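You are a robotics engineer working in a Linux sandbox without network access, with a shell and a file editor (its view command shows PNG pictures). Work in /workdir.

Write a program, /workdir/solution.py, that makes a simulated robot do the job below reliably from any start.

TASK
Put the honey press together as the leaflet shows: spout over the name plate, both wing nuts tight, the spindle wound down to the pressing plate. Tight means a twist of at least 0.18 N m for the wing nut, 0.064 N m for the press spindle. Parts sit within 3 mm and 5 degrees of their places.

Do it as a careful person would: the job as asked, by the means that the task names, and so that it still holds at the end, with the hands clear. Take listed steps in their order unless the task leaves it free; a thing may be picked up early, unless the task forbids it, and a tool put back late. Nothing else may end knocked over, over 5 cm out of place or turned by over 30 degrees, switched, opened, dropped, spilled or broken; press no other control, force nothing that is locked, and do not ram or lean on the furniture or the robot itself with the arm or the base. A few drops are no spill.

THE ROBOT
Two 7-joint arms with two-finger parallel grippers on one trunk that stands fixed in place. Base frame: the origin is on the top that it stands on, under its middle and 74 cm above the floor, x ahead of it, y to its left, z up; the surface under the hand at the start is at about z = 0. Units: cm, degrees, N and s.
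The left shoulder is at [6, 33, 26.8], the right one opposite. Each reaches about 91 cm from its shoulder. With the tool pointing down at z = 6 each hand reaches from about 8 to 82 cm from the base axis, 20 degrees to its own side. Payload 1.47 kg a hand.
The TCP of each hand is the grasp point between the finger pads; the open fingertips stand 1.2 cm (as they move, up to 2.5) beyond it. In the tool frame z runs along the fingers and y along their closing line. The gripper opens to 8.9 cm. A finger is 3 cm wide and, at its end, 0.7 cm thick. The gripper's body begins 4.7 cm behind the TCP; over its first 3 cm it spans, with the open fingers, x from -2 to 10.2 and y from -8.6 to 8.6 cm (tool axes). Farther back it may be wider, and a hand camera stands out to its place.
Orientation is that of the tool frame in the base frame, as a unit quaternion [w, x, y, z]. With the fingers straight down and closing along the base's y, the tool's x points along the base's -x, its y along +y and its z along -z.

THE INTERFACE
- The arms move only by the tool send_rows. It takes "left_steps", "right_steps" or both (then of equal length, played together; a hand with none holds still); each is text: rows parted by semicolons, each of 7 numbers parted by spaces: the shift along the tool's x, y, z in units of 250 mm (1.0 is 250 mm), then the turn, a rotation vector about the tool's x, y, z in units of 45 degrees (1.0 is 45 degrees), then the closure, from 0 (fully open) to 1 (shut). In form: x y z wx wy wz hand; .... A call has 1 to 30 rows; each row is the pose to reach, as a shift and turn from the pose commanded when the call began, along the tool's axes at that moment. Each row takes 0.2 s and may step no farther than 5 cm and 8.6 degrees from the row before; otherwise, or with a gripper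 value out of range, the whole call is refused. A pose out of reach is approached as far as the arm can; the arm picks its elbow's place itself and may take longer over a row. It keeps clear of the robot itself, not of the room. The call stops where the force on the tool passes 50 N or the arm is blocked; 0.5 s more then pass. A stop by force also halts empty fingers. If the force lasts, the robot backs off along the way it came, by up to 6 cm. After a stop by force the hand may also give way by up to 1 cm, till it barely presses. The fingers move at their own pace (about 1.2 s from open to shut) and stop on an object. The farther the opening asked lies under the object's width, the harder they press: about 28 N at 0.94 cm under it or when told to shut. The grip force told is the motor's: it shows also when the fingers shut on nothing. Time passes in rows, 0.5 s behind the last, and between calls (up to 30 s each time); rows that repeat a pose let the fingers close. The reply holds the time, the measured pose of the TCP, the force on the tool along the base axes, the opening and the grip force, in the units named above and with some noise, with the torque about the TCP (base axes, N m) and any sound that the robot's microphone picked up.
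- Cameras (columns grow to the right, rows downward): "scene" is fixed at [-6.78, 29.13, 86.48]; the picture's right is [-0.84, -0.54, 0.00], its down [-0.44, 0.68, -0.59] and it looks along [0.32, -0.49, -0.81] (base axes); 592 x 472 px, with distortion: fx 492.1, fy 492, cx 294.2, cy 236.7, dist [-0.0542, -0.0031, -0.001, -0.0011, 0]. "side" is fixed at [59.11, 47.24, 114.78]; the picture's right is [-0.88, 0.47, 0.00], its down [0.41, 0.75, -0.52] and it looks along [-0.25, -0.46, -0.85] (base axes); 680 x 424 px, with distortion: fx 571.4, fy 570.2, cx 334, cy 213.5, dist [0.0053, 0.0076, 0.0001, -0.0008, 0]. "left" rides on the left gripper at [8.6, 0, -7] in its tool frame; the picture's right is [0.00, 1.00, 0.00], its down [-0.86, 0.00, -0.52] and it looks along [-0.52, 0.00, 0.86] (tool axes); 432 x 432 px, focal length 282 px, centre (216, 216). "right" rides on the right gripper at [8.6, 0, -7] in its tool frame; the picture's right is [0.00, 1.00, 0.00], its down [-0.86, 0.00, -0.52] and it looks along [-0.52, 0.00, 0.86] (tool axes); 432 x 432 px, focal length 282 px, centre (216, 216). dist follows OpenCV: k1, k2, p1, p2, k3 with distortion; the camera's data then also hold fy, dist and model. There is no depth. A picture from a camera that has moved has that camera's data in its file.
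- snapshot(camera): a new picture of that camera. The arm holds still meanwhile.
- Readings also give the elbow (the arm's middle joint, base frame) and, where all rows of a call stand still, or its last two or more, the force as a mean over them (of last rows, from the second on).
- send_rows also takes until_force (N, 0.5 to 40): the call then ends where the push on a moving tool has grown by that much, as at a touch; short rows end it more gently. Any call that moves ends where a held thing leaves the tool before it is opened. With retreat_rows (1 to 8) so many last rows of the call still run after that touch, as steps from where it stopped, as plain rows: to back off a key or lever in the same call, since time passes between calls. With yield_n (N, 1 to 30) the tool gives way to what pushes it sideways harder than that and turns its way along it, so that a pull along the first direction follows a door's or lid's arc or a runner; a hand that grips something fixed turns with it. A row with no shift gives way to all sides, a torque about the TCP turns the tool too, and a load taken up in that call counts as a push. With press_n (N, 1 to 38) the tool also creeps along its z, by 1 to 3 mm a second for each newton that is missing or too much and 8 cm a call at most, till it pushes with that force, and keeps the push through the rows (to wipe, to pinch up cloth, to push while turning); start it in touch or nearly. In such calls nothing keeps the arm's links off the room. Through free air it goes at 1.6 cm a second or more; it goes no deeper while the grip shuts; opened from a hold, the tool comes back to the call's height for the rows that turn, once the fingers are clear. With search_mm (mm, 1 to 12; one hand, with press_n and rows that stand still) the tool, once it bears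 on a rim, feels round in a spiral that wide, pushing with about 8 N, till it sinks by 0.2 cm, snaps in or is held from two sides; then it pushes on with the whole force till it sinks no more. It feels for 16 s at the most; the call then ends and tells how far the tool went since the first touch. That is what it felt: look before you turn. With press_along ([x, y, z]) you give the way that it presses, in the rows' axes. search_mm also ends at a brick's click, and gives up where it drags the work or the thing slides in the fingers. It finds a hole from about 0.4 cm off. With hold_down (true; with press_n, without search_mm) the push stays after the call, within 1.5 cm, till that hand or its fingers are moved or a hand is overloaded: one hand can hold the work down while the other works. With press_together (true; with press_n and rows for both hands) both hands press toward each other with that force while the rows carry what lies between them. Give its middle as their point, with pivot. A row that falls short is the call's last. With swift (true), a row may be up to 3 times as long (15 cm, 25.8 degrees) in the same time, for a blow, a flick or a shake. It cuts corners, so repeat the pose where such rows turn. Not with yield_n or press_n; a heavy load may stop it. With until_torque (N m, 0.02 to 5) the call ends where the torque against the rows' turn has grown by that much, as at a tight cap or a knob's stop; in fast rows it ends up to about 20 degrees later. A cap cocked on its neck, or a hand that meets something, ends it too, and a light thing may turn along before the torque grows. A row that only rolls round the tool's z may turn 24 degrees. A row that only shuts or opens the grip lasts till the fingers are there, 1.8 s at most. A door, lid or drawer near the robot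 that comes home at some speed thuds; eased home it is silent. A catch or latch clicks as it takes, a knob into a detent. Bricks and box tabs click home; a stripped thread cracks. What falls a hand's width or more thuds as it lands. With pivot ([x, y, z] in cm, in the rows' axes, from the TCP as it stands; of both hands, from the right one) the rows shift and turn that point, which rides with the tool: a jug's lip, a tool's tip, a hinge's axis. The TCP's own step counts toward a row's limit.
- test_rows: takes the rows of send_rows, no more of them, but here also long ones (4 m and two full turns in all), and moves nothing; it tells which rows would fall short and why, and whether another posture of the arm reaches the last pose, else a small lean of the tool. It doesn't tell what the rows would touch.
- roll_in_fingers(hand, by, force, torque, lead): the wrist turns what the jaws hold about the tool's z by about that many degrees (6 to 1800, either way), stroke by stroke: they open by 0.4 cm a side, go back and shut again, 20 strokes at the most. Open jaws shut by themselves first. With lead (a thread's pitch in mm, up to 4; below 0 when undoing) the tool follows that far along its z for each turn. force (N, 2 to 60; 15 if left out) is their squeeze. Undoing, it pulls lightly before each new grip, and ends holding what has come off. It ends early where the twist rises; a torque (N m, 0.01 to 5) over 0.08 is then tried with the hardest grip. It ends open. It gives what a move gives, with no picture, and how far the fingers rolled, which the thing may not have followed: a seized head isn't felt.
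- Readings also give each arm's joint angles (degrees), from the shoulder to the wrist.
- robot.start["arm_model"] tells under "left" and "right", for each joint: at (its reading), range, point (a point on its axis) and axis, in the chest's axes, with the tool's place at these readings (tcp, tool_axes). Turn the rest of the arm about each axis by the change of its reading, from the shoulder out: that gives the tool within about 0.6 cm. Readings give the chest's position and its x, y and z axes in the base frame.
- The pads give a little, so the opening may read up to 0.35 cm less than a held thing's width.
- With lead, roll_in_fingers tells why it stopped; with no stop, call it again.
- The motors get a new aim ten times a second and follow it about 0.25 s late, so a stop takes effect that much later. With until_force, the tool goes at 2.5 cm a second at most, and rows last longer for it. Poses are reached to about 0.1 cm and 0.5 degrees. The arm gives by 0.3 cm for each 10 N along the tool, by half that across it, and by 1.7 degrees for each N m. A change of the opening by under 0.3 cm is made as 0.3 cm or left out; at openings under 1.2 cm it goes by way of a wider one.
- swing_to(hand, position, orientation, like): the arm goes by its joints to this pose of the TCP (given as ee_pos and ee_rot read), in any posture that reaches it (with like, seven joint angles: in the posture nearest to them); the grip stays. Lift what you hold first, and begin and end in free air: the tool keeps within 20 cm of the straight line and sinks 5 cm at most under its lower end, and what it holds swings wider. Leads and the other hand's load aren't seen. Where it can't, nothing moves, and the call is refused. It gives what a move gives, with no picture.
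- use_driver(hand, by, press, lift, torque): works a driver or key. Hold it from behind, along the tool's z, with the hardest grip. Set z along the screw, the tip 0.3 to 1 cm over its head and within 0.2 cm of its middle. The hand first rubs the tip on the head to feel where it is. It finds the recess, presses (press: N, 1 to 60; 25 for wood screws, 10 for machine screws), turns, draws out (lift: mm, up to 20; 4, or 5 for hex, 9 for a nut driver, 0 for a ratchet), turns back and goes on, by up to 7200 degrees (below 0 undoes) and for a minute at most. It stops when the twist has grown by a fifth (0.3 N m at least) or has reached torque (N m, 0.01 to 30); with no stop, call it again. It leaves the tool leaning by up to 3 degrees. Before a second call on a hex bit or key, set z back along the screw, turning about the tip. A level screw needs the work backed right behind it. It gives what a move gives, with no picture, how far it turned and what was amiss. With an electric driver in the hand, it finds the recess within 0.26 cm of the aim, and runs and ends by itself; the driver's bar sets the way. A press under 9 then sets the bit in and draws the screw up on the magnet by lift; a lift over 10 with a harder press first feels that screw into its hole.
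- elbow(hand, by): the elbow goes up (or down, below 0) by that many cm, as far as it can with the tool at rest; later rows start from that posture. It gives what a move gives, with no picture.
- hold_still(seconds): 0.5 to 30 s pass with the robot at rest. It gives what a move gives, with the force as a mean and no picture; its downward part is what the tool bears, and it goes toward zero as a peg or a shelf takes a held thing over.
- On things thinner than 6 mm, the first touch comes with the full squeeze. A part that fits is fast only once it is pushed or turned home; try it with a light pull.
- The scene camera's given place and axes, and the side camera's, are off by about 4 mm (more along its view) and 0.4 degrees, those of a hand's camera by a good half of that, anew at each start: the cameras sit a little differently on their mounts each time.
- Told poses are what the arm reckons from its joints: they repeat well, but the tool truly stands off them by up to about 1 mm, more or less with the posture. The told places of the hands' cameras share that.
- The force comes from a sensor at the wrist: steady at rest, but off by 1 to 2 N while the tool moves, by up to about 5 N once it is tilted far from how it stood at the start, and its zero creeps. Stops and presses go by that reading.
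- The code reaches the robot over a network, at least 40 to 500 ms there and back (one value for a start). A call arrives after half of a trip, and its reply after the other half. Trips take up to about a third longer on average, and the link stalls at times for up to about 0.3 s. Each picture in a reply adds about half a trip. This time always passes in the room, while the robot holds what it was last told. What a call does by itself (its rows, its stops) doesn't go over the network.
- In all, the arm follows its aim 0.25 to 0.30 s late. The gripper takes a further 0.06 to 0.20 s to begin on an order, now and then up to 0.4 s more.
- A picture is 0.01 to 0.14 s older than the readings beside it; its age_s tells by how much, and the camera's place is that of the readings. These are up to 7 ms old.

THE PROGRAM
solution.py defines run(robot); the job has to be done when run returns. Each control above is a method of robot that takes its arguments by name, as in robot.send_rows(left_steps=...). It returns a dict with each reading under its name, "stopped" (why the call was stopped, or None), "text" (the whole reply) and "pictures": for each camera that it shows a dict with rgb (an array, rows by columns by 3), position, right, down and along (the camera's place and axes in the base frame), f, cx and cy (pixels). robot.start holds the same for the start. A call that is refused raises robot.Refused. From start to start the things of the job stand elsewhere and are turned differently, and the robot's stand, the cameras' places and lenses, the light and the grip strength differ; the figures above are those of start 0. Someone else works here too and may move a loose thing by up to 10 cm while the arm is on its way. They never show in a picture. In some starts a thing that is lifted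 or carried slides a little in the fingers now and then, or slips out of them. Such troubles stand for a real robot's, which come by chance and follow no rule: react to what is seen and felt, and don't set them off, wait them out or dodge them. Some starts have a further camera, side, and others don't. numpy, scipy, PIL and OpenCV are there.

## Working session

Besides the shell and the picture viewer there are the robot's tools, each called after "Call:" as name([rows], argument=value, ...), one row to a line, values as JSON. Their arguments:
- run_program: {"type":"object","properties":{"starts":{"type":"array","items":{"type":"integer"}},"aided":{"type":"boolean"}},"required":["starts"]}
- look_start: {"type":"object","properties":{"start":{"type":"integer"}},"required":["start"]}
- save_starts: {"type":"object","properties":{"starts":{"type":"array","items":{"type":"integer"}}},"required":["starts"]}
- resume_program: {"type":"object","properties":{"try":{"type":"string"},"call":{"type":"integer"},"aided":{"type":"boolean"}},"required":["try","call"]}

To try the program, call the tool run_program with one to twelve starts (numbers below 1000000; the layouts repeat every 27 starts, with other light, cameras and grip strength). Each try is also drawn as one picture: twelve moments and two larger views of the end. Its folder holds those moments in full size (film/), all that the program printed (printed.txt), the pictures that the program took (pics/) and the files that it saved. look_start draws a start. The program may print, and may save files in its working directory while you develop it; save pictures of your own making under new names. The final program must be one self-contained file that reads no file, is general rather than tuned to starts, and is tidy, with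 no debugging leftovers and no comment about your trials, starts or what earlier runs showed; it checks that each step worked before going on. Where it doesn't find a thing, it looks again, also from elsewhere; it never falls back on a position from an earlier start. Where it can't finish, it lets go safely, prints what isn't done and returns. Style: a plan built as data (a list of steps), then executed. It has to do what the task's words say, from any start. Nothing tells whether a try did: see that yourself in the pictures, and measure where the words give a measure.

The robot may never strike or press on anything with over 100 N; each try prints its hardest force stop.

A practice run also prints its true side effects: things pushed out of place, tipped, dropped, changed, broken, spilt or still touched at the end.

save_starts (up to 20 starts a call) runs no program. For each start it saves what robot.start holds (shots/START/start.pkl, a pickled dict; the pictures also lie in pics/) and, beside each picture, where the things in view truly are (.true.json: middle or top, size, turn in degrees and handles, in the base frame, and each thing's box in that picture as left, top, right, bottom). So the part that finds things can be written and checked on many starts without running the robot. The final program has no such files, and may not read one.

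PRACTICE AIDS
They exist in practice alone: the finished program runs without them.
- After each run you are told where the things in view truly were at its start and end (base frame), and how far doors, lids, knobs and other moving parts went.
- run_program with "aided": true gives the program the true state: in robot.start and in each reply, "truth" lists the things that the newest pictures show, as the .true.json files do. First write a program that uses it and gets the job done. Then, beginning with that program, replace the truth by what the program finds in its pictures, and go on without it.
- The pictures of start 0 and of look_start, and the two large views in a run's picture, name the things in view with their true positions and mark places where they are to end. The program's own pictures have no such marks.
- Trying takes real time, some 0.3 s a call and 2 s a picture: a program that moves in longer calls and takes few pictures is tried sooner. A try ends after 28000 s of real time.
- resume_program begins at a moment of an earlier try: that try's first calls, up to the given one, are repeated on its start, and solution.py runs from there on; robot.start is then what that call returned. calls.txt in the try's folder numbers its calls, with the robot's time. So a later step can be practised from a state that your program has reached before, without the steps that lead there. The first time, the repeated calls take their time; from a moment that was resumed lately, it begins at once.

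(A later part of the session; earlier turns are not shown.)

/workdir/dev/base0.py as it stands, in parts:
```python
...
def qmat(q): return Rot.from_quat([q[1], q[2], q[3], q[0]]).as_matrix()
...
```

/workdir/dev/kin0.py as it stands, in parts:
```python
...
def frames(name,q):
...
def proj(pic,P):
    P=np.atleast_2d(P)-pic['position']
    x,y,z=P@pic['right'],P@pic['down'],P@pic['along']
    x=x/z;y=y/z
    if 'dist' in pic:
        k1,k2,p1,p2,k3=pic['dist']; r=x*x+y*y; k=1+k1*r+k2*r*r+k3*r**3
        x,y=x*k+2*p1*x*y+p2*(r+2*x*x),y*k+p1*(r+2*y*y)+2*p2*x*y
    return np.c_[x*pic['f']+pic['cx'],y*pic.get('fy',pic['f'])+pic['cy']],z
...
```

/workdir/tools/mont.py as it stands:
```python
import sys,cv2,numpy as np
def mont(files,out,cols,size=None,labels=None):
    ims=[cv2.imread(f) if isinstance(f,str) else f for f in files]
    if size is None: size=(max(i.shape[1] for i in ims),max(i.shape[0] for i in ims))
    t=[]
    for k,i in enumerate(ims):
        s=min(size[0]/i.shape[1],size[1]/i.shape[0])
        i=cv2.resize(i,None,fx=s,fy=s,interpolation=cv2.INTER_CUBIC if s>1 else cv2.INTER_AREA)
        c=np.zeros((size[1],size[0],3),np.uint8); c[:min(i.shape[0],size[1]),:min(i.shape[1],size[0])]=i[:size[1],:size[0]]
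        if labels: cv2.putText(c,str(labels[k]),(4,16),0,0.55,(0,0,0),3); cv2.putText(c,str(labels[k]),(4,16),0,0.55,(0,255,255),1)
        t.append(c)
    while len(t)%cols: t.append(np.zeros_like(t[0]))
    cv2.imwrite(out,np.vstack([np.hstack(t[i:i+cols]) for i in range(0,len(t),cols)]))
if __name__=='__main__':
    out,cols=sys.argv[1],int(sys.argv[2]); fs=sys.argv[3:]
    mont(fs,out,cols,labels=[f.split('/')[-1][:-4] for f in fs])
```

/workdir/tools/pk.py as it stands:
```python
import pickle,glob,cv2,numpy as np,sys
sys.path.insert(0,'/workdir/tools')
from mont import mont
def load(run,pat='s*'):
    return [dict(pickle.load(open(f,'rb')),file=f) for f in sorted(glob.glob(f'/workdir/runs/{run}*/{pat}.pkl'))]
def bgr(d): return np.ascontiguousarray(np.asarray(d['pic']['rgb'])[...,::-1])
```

View /workdir/tmp/a.png

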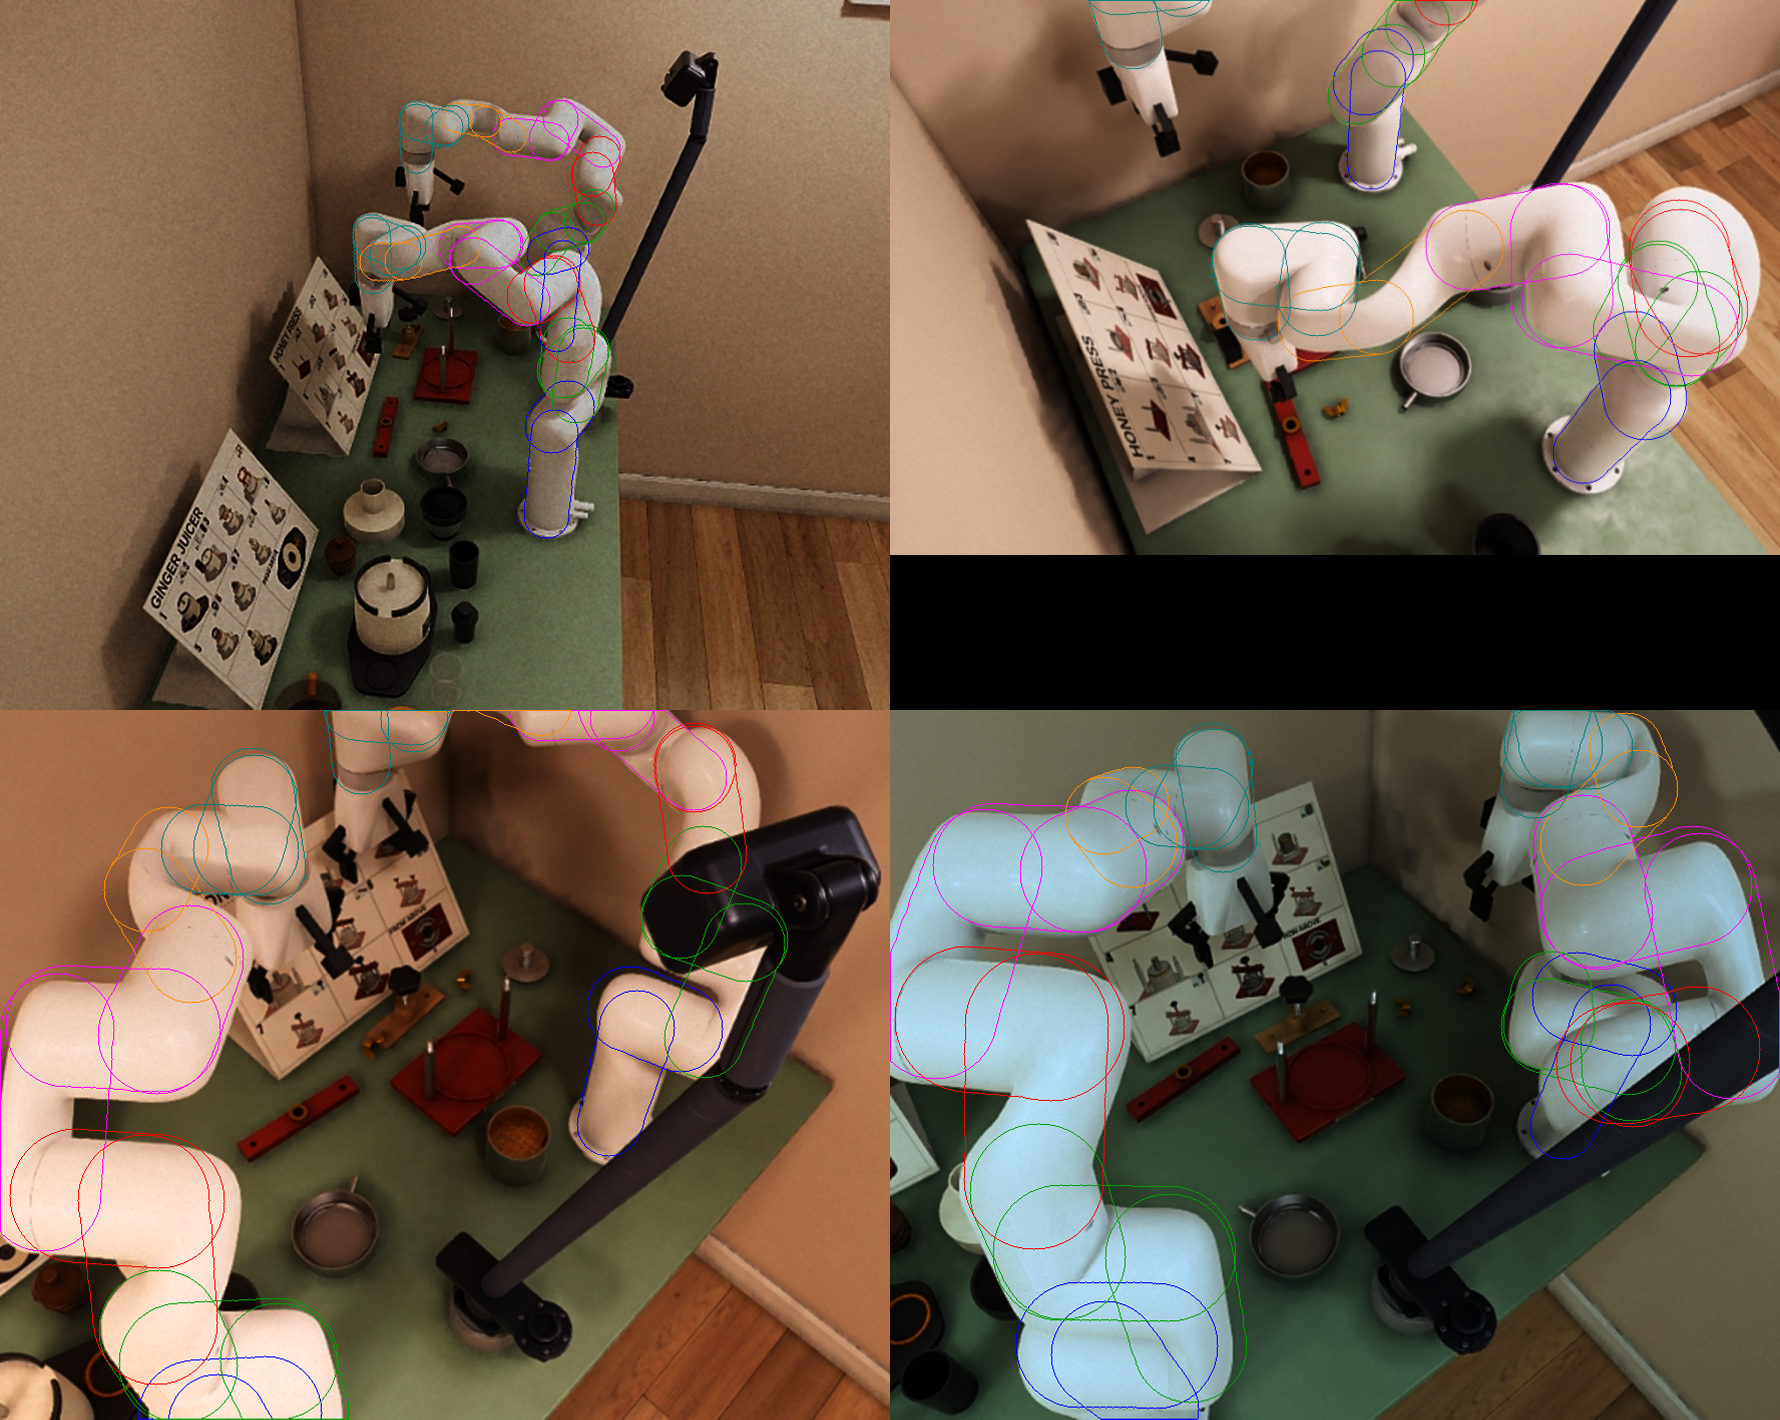

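View /workdir/tmp/b.png

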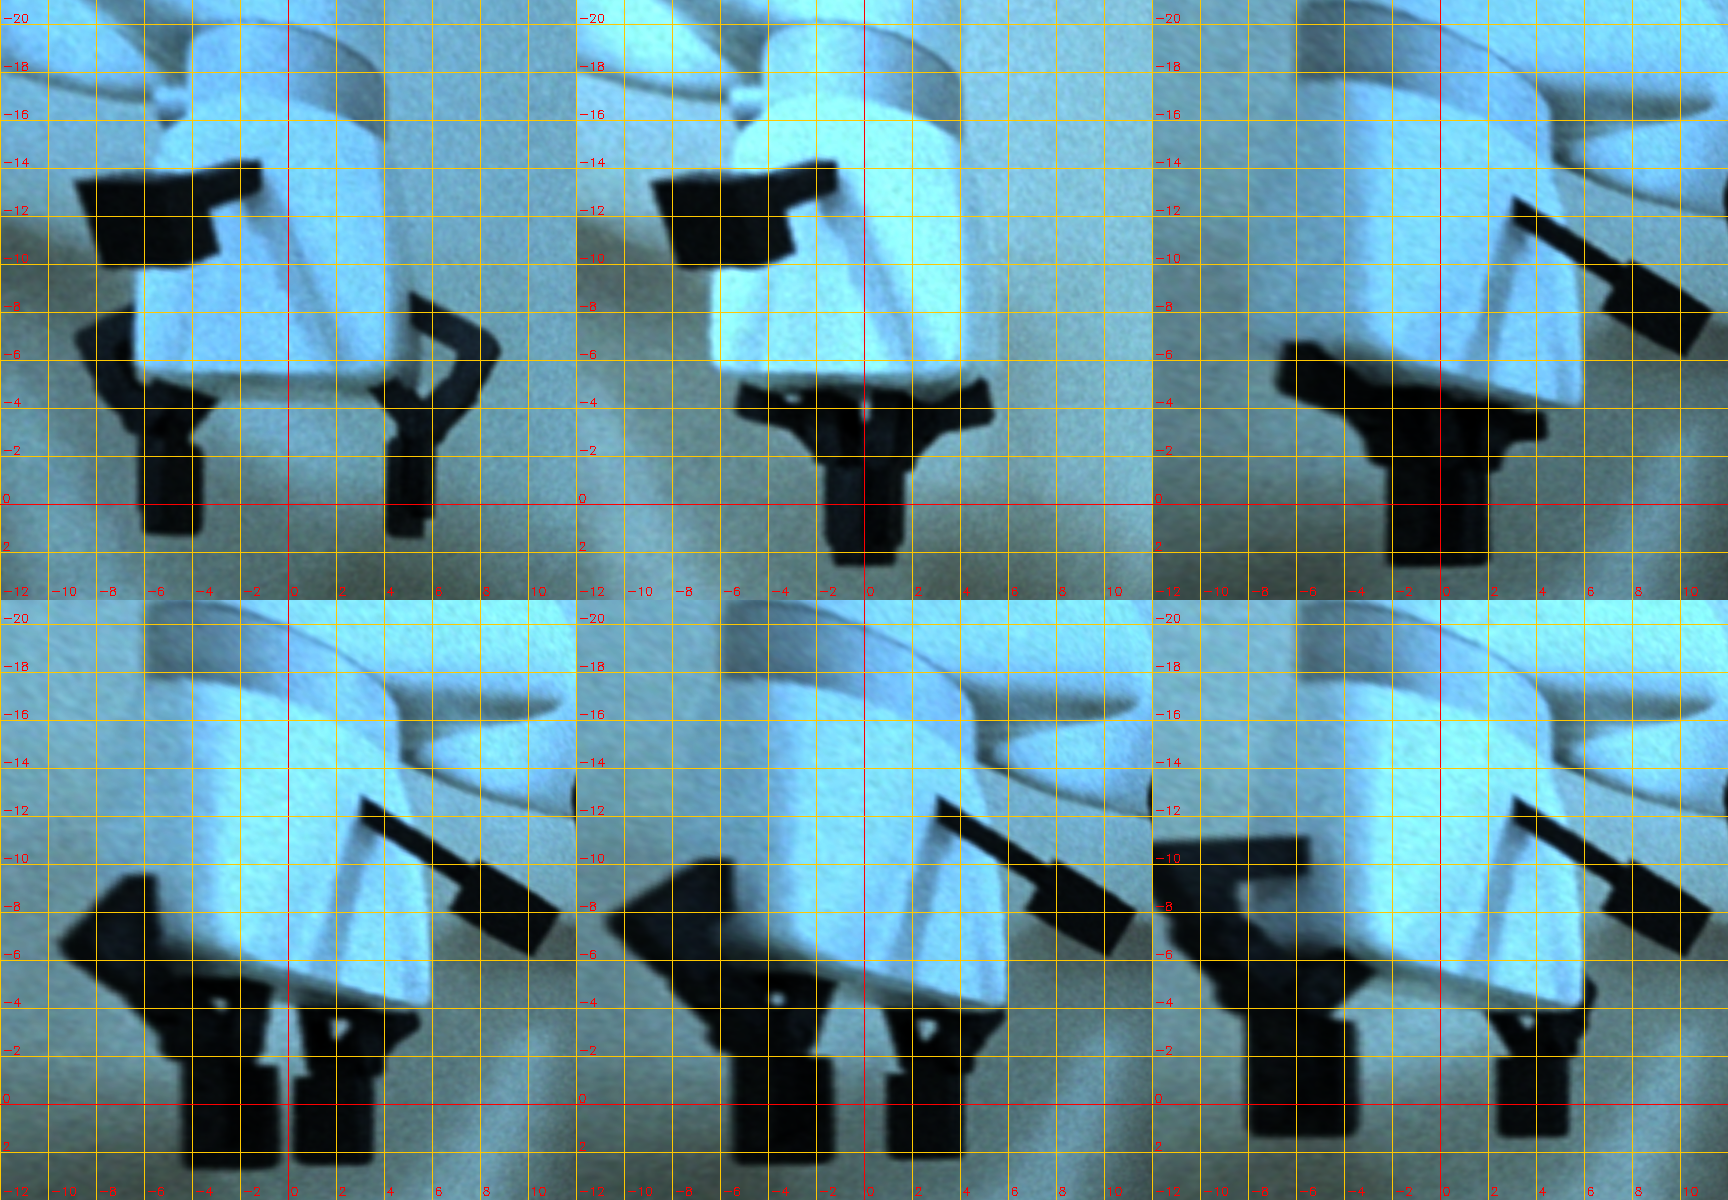

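```bash
cd /workdir
cat > tmp/t.py <<'E'
import sys,pickle; sys.path.insert(0,'dev')
from kin0 import *
np.set_printoptions(precision=1,suppress=True,linewidth=150)
log=[l for l in pickle.load(open('runs/005_start0/log.pkl','rb')) if l[0]=='right']
def step(q,p,R,W):
    for _ in range(3):
        Rs,ps=frames('right',q); Rs,ps=Rs[0],ps[0]
        ax=np.array([Rs[i][:,2 if i%2==0 else 1] for i in range(7)])
        J=np.r_[np.cross(ax,ps[7]-ps[:7]).T,ax.T]
        e=np.r_[p-ps[7],Rot.from_matrix(R@Rs[7].T).as_rotvec()]
        q=q+np.degrees(W*(J.T@np.linalg.solve(J*W@J.T,e)))
    return q
for W in (np.ones(7),):
  for a,b in zip(log[:-1],log[1:]):
    q=np.array(a[3]); w=Rot.from_matrix(a[5].T@b[5]).as_rotvec()
    for t in np.linspace(0,1,11)[1:]:
        q=step(q,a[4]+(b[4]-a[4])*t,a[5]@Rot.from_rotvec(w*t).as_matrix(),W)
    print(np.array(b[3])-a[3],q-b[3])
E
python3 tmp/t.py
```

```text
[  2.  -18.6   4.3   4.5  12.5  10.4   2. ] [ 8.   6.7 -2.4  1.  -5.2 -5.5  6. ]
[ 0.   0.3 -0.1  0.   0.   0.   0. ] [-0.1 -0.1  0.1 -0.1 -0.   0.1 -0. ]
[  7.1   6.2  -2.1   0.7  -4.8  -5.  -24.8] [-0.4 -0.3  0.2 -0.   0.2  0.3 -0.2]
[  6.6   5.   -2.8   0.6  -4.3  -3.6 -25.2] [ 0.6  0.3 -0.3  0.1 -0.3 -0.3  0.4]
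[  7.9   4.7  -4.1   0.7  -4.9  -3.6 -24.7] [-0.4 -0.2  0.3 -0.1  0.2  0.2 -0.3]
[  7.9   3.8  -4.9   0.5  -4.8  -2.5 -25. ] [-0.4 -0.2  0.3 -0.   0.2  0.  -0.3]
[  8.    2.7  -5.6   0.4  -4.2  -1.9 -25.8] [-0.4 -0.1  0.3  0.   0.2  0.  -0.2]
[  6.5   2.2  -4.6   0.   -3.6  -0.9 -26.3] [ 0.7  0.3 -0.5 -0.  -0.4 -0.2  0.3]
[  7.5   1.3  -5.6   0.4  -3.6  -1.2 -26.3] [-0.3 -0.   0.2  0.   0.2  0.1 -0.2]
[  7.2   1.2  -5.7   0.1  -3.3  -0.5 -26.6] [-0.3  0.1  0.2 -0.1  0.1  0.  -0.2]
[  7.    0.5  -5.5   0.1  -3.3  -0.4 -26.8] [-0.2 -0.   0.2  0.   0.1 -0.1 -0.1]
[  0.7   0.1  -0.6   0.   -0.4  -0.1 -21.3] [ 4.1  0.1 -3.3  0.  -1.9 -0.1  1.8]
[-9.9 -0.8  7.7 -0.3  4.6  0.8 41.4] [-0.5 -0.   0.3 -0.   0.3 -0.1 -0.4]
[-11.1  -2.1   8.8  -0.2   5.3   1.   40.6] [ 0.5  0.2 -0.3  0.  -0.3 -0.1  0.3]
[-12.5  -3.7   8.7  -0.4   6.7   2.4  48.1] [-0.8 -0.4  0.6  0.   0.5  0.2 -0.5]
[-14.6  -7.2   8.9  -0.8   8.7   4.8  45.9] [ 0.9  0.6 -0.5  0.  -0.6 -0.4  0.7]
[-11.   -7.8   5.2  -0.9   7.1   5.6  37. ] [ 0.2  0.2 -0.1  0.  -0.1 -0.2  0.2]
[-9.6 -8.1  2.7 -1.2  6.1  6.8 38.1] [-0.6 -0.6  0.2 -0.2  0.4  0.5 -0.4]
[-6.9 -6.4  0.7 -1.   4.4  6.  10.2] [ 3.6  3.5 -0.3  0.5 -2.2 -3.2  2.8]
[  0.4   0.1   0.    0.1  -0.3  -0.4 -15.3] [ 2.8  2.8 -0.1  0.3 -1.8 -2.5  2.1]
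[ -1.    3.3   8.2 -10.    5.2  -0.6  10.3] [-1.4 -1.8 -0.3 -0.3  1.2  1.7 -1.1]
[-4.8 -0.8  4.9 -8.7  5.2  2.1  5. ] [ 1.3  2.2  0.7  0.2 -1.5 -1.8  1.1]
[ 8.8 -1.7 -9.9 15.1 -7.7 -1.4 -8.3] [-1.5 -1.8 -0.1 -0.3  1.   1.6 -1.2]
[  3.6  -3.8 -11.   11.3  -8.9   0.4  -9.7] [ 0.2  0.1 -0.   0.1 -0.1 -0.1  0.1]
[  0.   -1.9 -12.4   8.  -11.8  -0.9  -9.7] [-0.3 -0.2  0.1 -0.   0.2  0.1 -0.2]
[ -5.9   6.8  19.1 -16.9  16.5   0.4 -76.7] [ 28.1  21.5  -9.2   3.  -17.5 -17.5  20.1]
[ 0.7 -1.   3.1 -3.6  3.4  1.6  5.1] [ 0.1  0.2 -0.  -0.  -0.1 -0.1  0.1]
[ 0.7  0.1  3.  -4.   2.7  0.7  5.4] [-0.4 -0.6 -0.1 -0.1  0.3  0.5 -0.3]
```

```bash
cd /workdir
cat > tmp/m.py <<'E'
import sys,pickle; sys.path.insert(0,'dev'); sys.path.insert(0,'tools')
from kin0 import *
from pk import *
def ortho(d,c,U,V,half,S):
    u,v=np.meshgrid(np.arange(-half[0]*S,half[0]*S)/S,np.arange(-half[1]*S,half[1]*S)/S)
    P=np.array(c)+u[...,None]*np.array(U)+v[...,None]*np.array(V)
    uv,_=proj(d['pic'],P.reshape(-1,3)); uv=uv.reshape(u.shape+(2,)).astype(np.float32)
    im=cv2.remap(bgr(d),uv[...,0]-.5,uv[...,1]-.5,cv2.INTER_CUBIC)
    for k in range(-int(half[0]),int(half[0])+1):
        x=int((k+half[0])*S); im[::4,min(x,im.shape[1]-1)]=(255,0,0); cv2.putText(im,str(k),(x+2,12),0,.4,(255,0,0))
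    for k in range(-int(half[1]),int(half[1])+1):
        x=int((k+half[1])*S); im[min(x,im.shape[0]-1),::4]=(255,0,0); cv2.putText(im,str(k),(2,x-2),0,.4,(255,0,0))
    return im
if __name__=='__main__':
    D=load('004'); c,s=np.cos(np.radians(-5)),np.sin(np.radians(-5))
    ims=[ortho(D[2],[36.3,8.3,.9],[c,s,0],[-s,c,0],(3,3),100),
     ortho(D[13],[33,-18.5,14],[0,1,0],[0,0,-1],(3,3),100),
     ortho(D[10],[18.7,-15.6,1.7],[0,.966,-.259],[1,0,0],(6,6),50),
     ortho(D[11],[33,-10.5,2],[0,1,0],[1,0,0],(10.5,10.5),28.5),
     ortho(D[16],[26.6,-36.8,8],[0,1,0],[1,0,0],(5,5),60),
     ortho(D[17],[38.5,-33.1,2],[0,1,0],[0,0,-1],(5,5),60)]
    mont(ims,'tmp/a.png',3,(600,600))
E
python3 tmp/m.py
```

```text
(no output)
```

View /workdir/tmp/a.png

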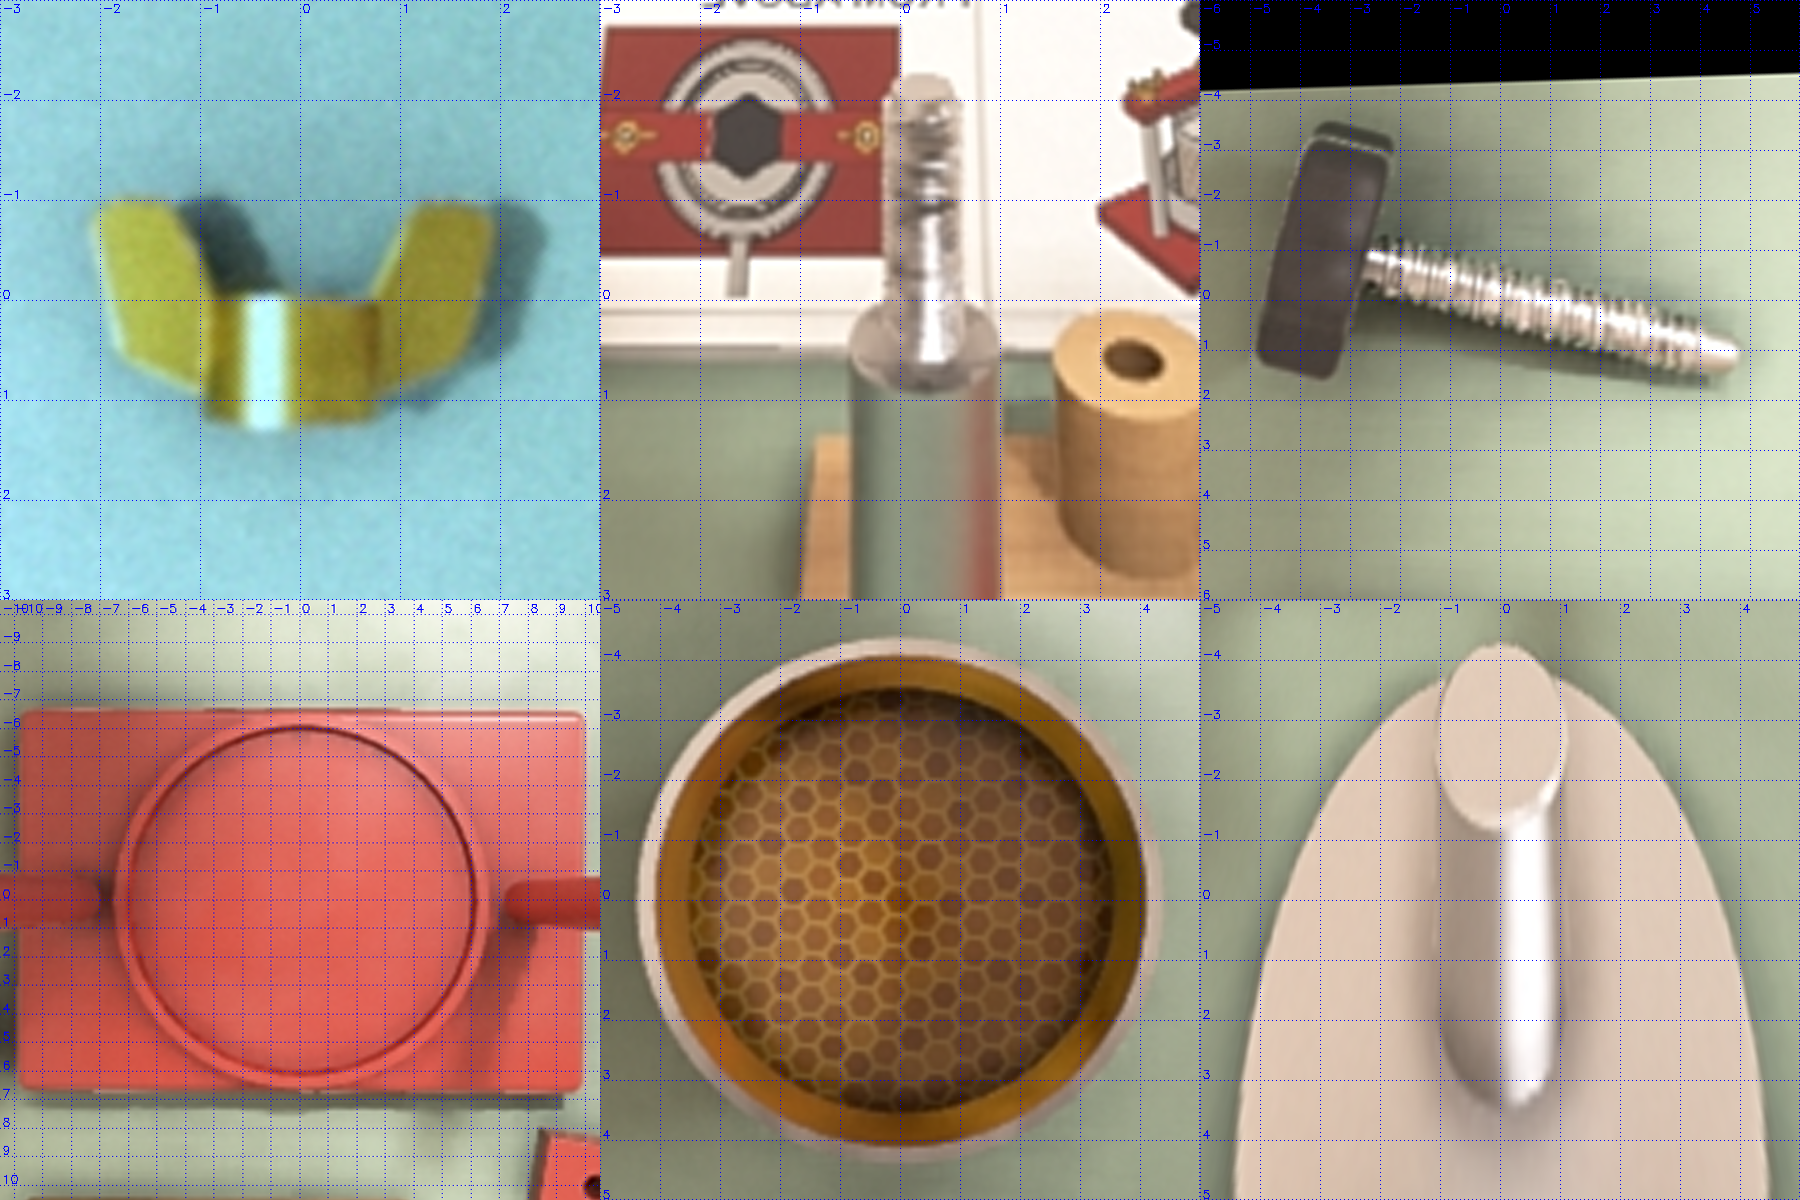

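```bash
cd /workdir
cat > tmp/t.py <<'E'
import sys,pickle,numpy as np; sys.path.insert(0,'dev')
from base0 import qmat
np.set_printoptions(precision=3,suppress=True,linewidth=150)
def hit(st,c,u,v):
    p=pickle.load(open(f'shots/{st}/start.pkl','rb'))['pictures'][c]
    d=p['along']+p['right']*(u/1.5-p['cx'])/p['f']+p['down']*(v/1.5-p['cy'])/p['f']
    return (p['position']-d*p['position'][1]/d[1]).round(1)
for uv in [(615,320),(700,140),(685,80),(710,60),(668,100),(630,388)]: print(hit(1,'scene',*uv))
for uv in [(492,573),(735,375),(740,170),(440,545),(572,630),(485,610)]: print(hit(14,'scene',*uv))
for uv in [(1415-890,545),(1780-890,330),(1368-890,510),(1495-890,630),(1410-890,595)]: print(hit(3,'scene',*uv))
A=[]
for st in range(27):
    s=pickle.load(open(f'shots/{st}/start.pkl','rb'))
    for n in('left','right'):
        p=s['pictures'][n]; R=qmat(s[n+'_ee_rot'])
        A.append(np.r_[R.T@(p['position']-s[n+'_ee_pos']),R.T@p['along'],R.T@p['right']])
    print(st,[(c,p['rgb'].shape[:2],p['f'],p['cx'],'dist' in p) for c,p in s['pictures'].items() if c in('left','right')],s['arm_model']['left']['point'][0],s['left_ee_rot'],s['right_ee_rot']) if st%4==0 else None
A=np.array(A); print(A.mean(0).round(4).tolist(),A.std(0))
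E
python3 tmp/t.py
```

```text
[-5.9  0.  28.7]
[-16.9   0.   70.9]
[-12.3   0.   82.2]
[-16.1   0.   86. ]
[-9.9  0.  78.4]
[-11.4   0.   10.3]
[-0.4  0.  10.8]
[-16.    0.   69.5]
[-12.    0.   83.1]
[8.2 0.  5. ]
[-12.    0.   14.7]
[ 0.   0.  -2.9]
[1.  0.  9.7]
[-15.1   0.   65.5]
[9.6 0.  4. ]
[-11.7   0.   12.4]
[-0.1  0.  -4.9]
0 [('right', (432, 432), 282.2, 216.0, False), ('left', (432, 432), 282.2, 216.0, False)] [6.0, 33.0, 0.0] [0.0, 0.0, 1.0, 0.0] [0.002, 0.001, 1.0, 0.0]
4 [('right', (432, 432), 282.2, 216.0, False), ('left', (432, 432), 282.2, 216.0, False)] [6.0, 33.0, 0.0] [0.0, 0.0, 1.0, 0.0] [-0.001, -0.001, 1.0, -0.001]
8 [('right', (432, 432), 282.2, 216.0, False), ('left', (432, 432), 282.2, 216.0, False)] [6.0, 33.0, 0.0] [0.0, 0.0, 1.0, 0.0] [-0.001, 0.0, 1.0, 0.0]
12 [('right', (432, 432), 282.2, 216.0, False), ('left', (432, 432), 282.2, 216.0, False)] [6.0, 33.0, 0.0] [0.0, 0.0, 1.0, 0.0] [0.0, -0.001, 1.0, 0.0]
16 [('right', (432, 432), 282.2, 216.0, False), ('left', (432, 432), 282.2, 216.0, False)] [6.0, 33.0, 0.0] [0.0, 0.0, 1.0, 0.0] [0.0, 0.0, 1.0, 0.0]
20 [('right', (432, 432), 282.2, 216.0, False), ('left', (432, 432), 282.2, 216.0, False)] [6.0, 33.0, 0.0] [0.0, 0.0, 1.0, 0.0] [0.0, 0.0, 1.0, 0.0]
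24 [('right', (432, 432), 282.2, 216.0, False), ('left', (432, 432), 282.2, 216.0, False)] [6.0, 33.0, 0.0] [0.0, -0.001, 1.0, 0.0] [0.0, 0.0, 1.0, 0.0]
[8.5847, 0.0066, -7.0083, -0.5171, -0.0002, 0.856, -0.0001, 1.0, 0.0002] [0.046 0.054 0.064 0.001 0.001 0.001 0.001 0.    0.001]
```

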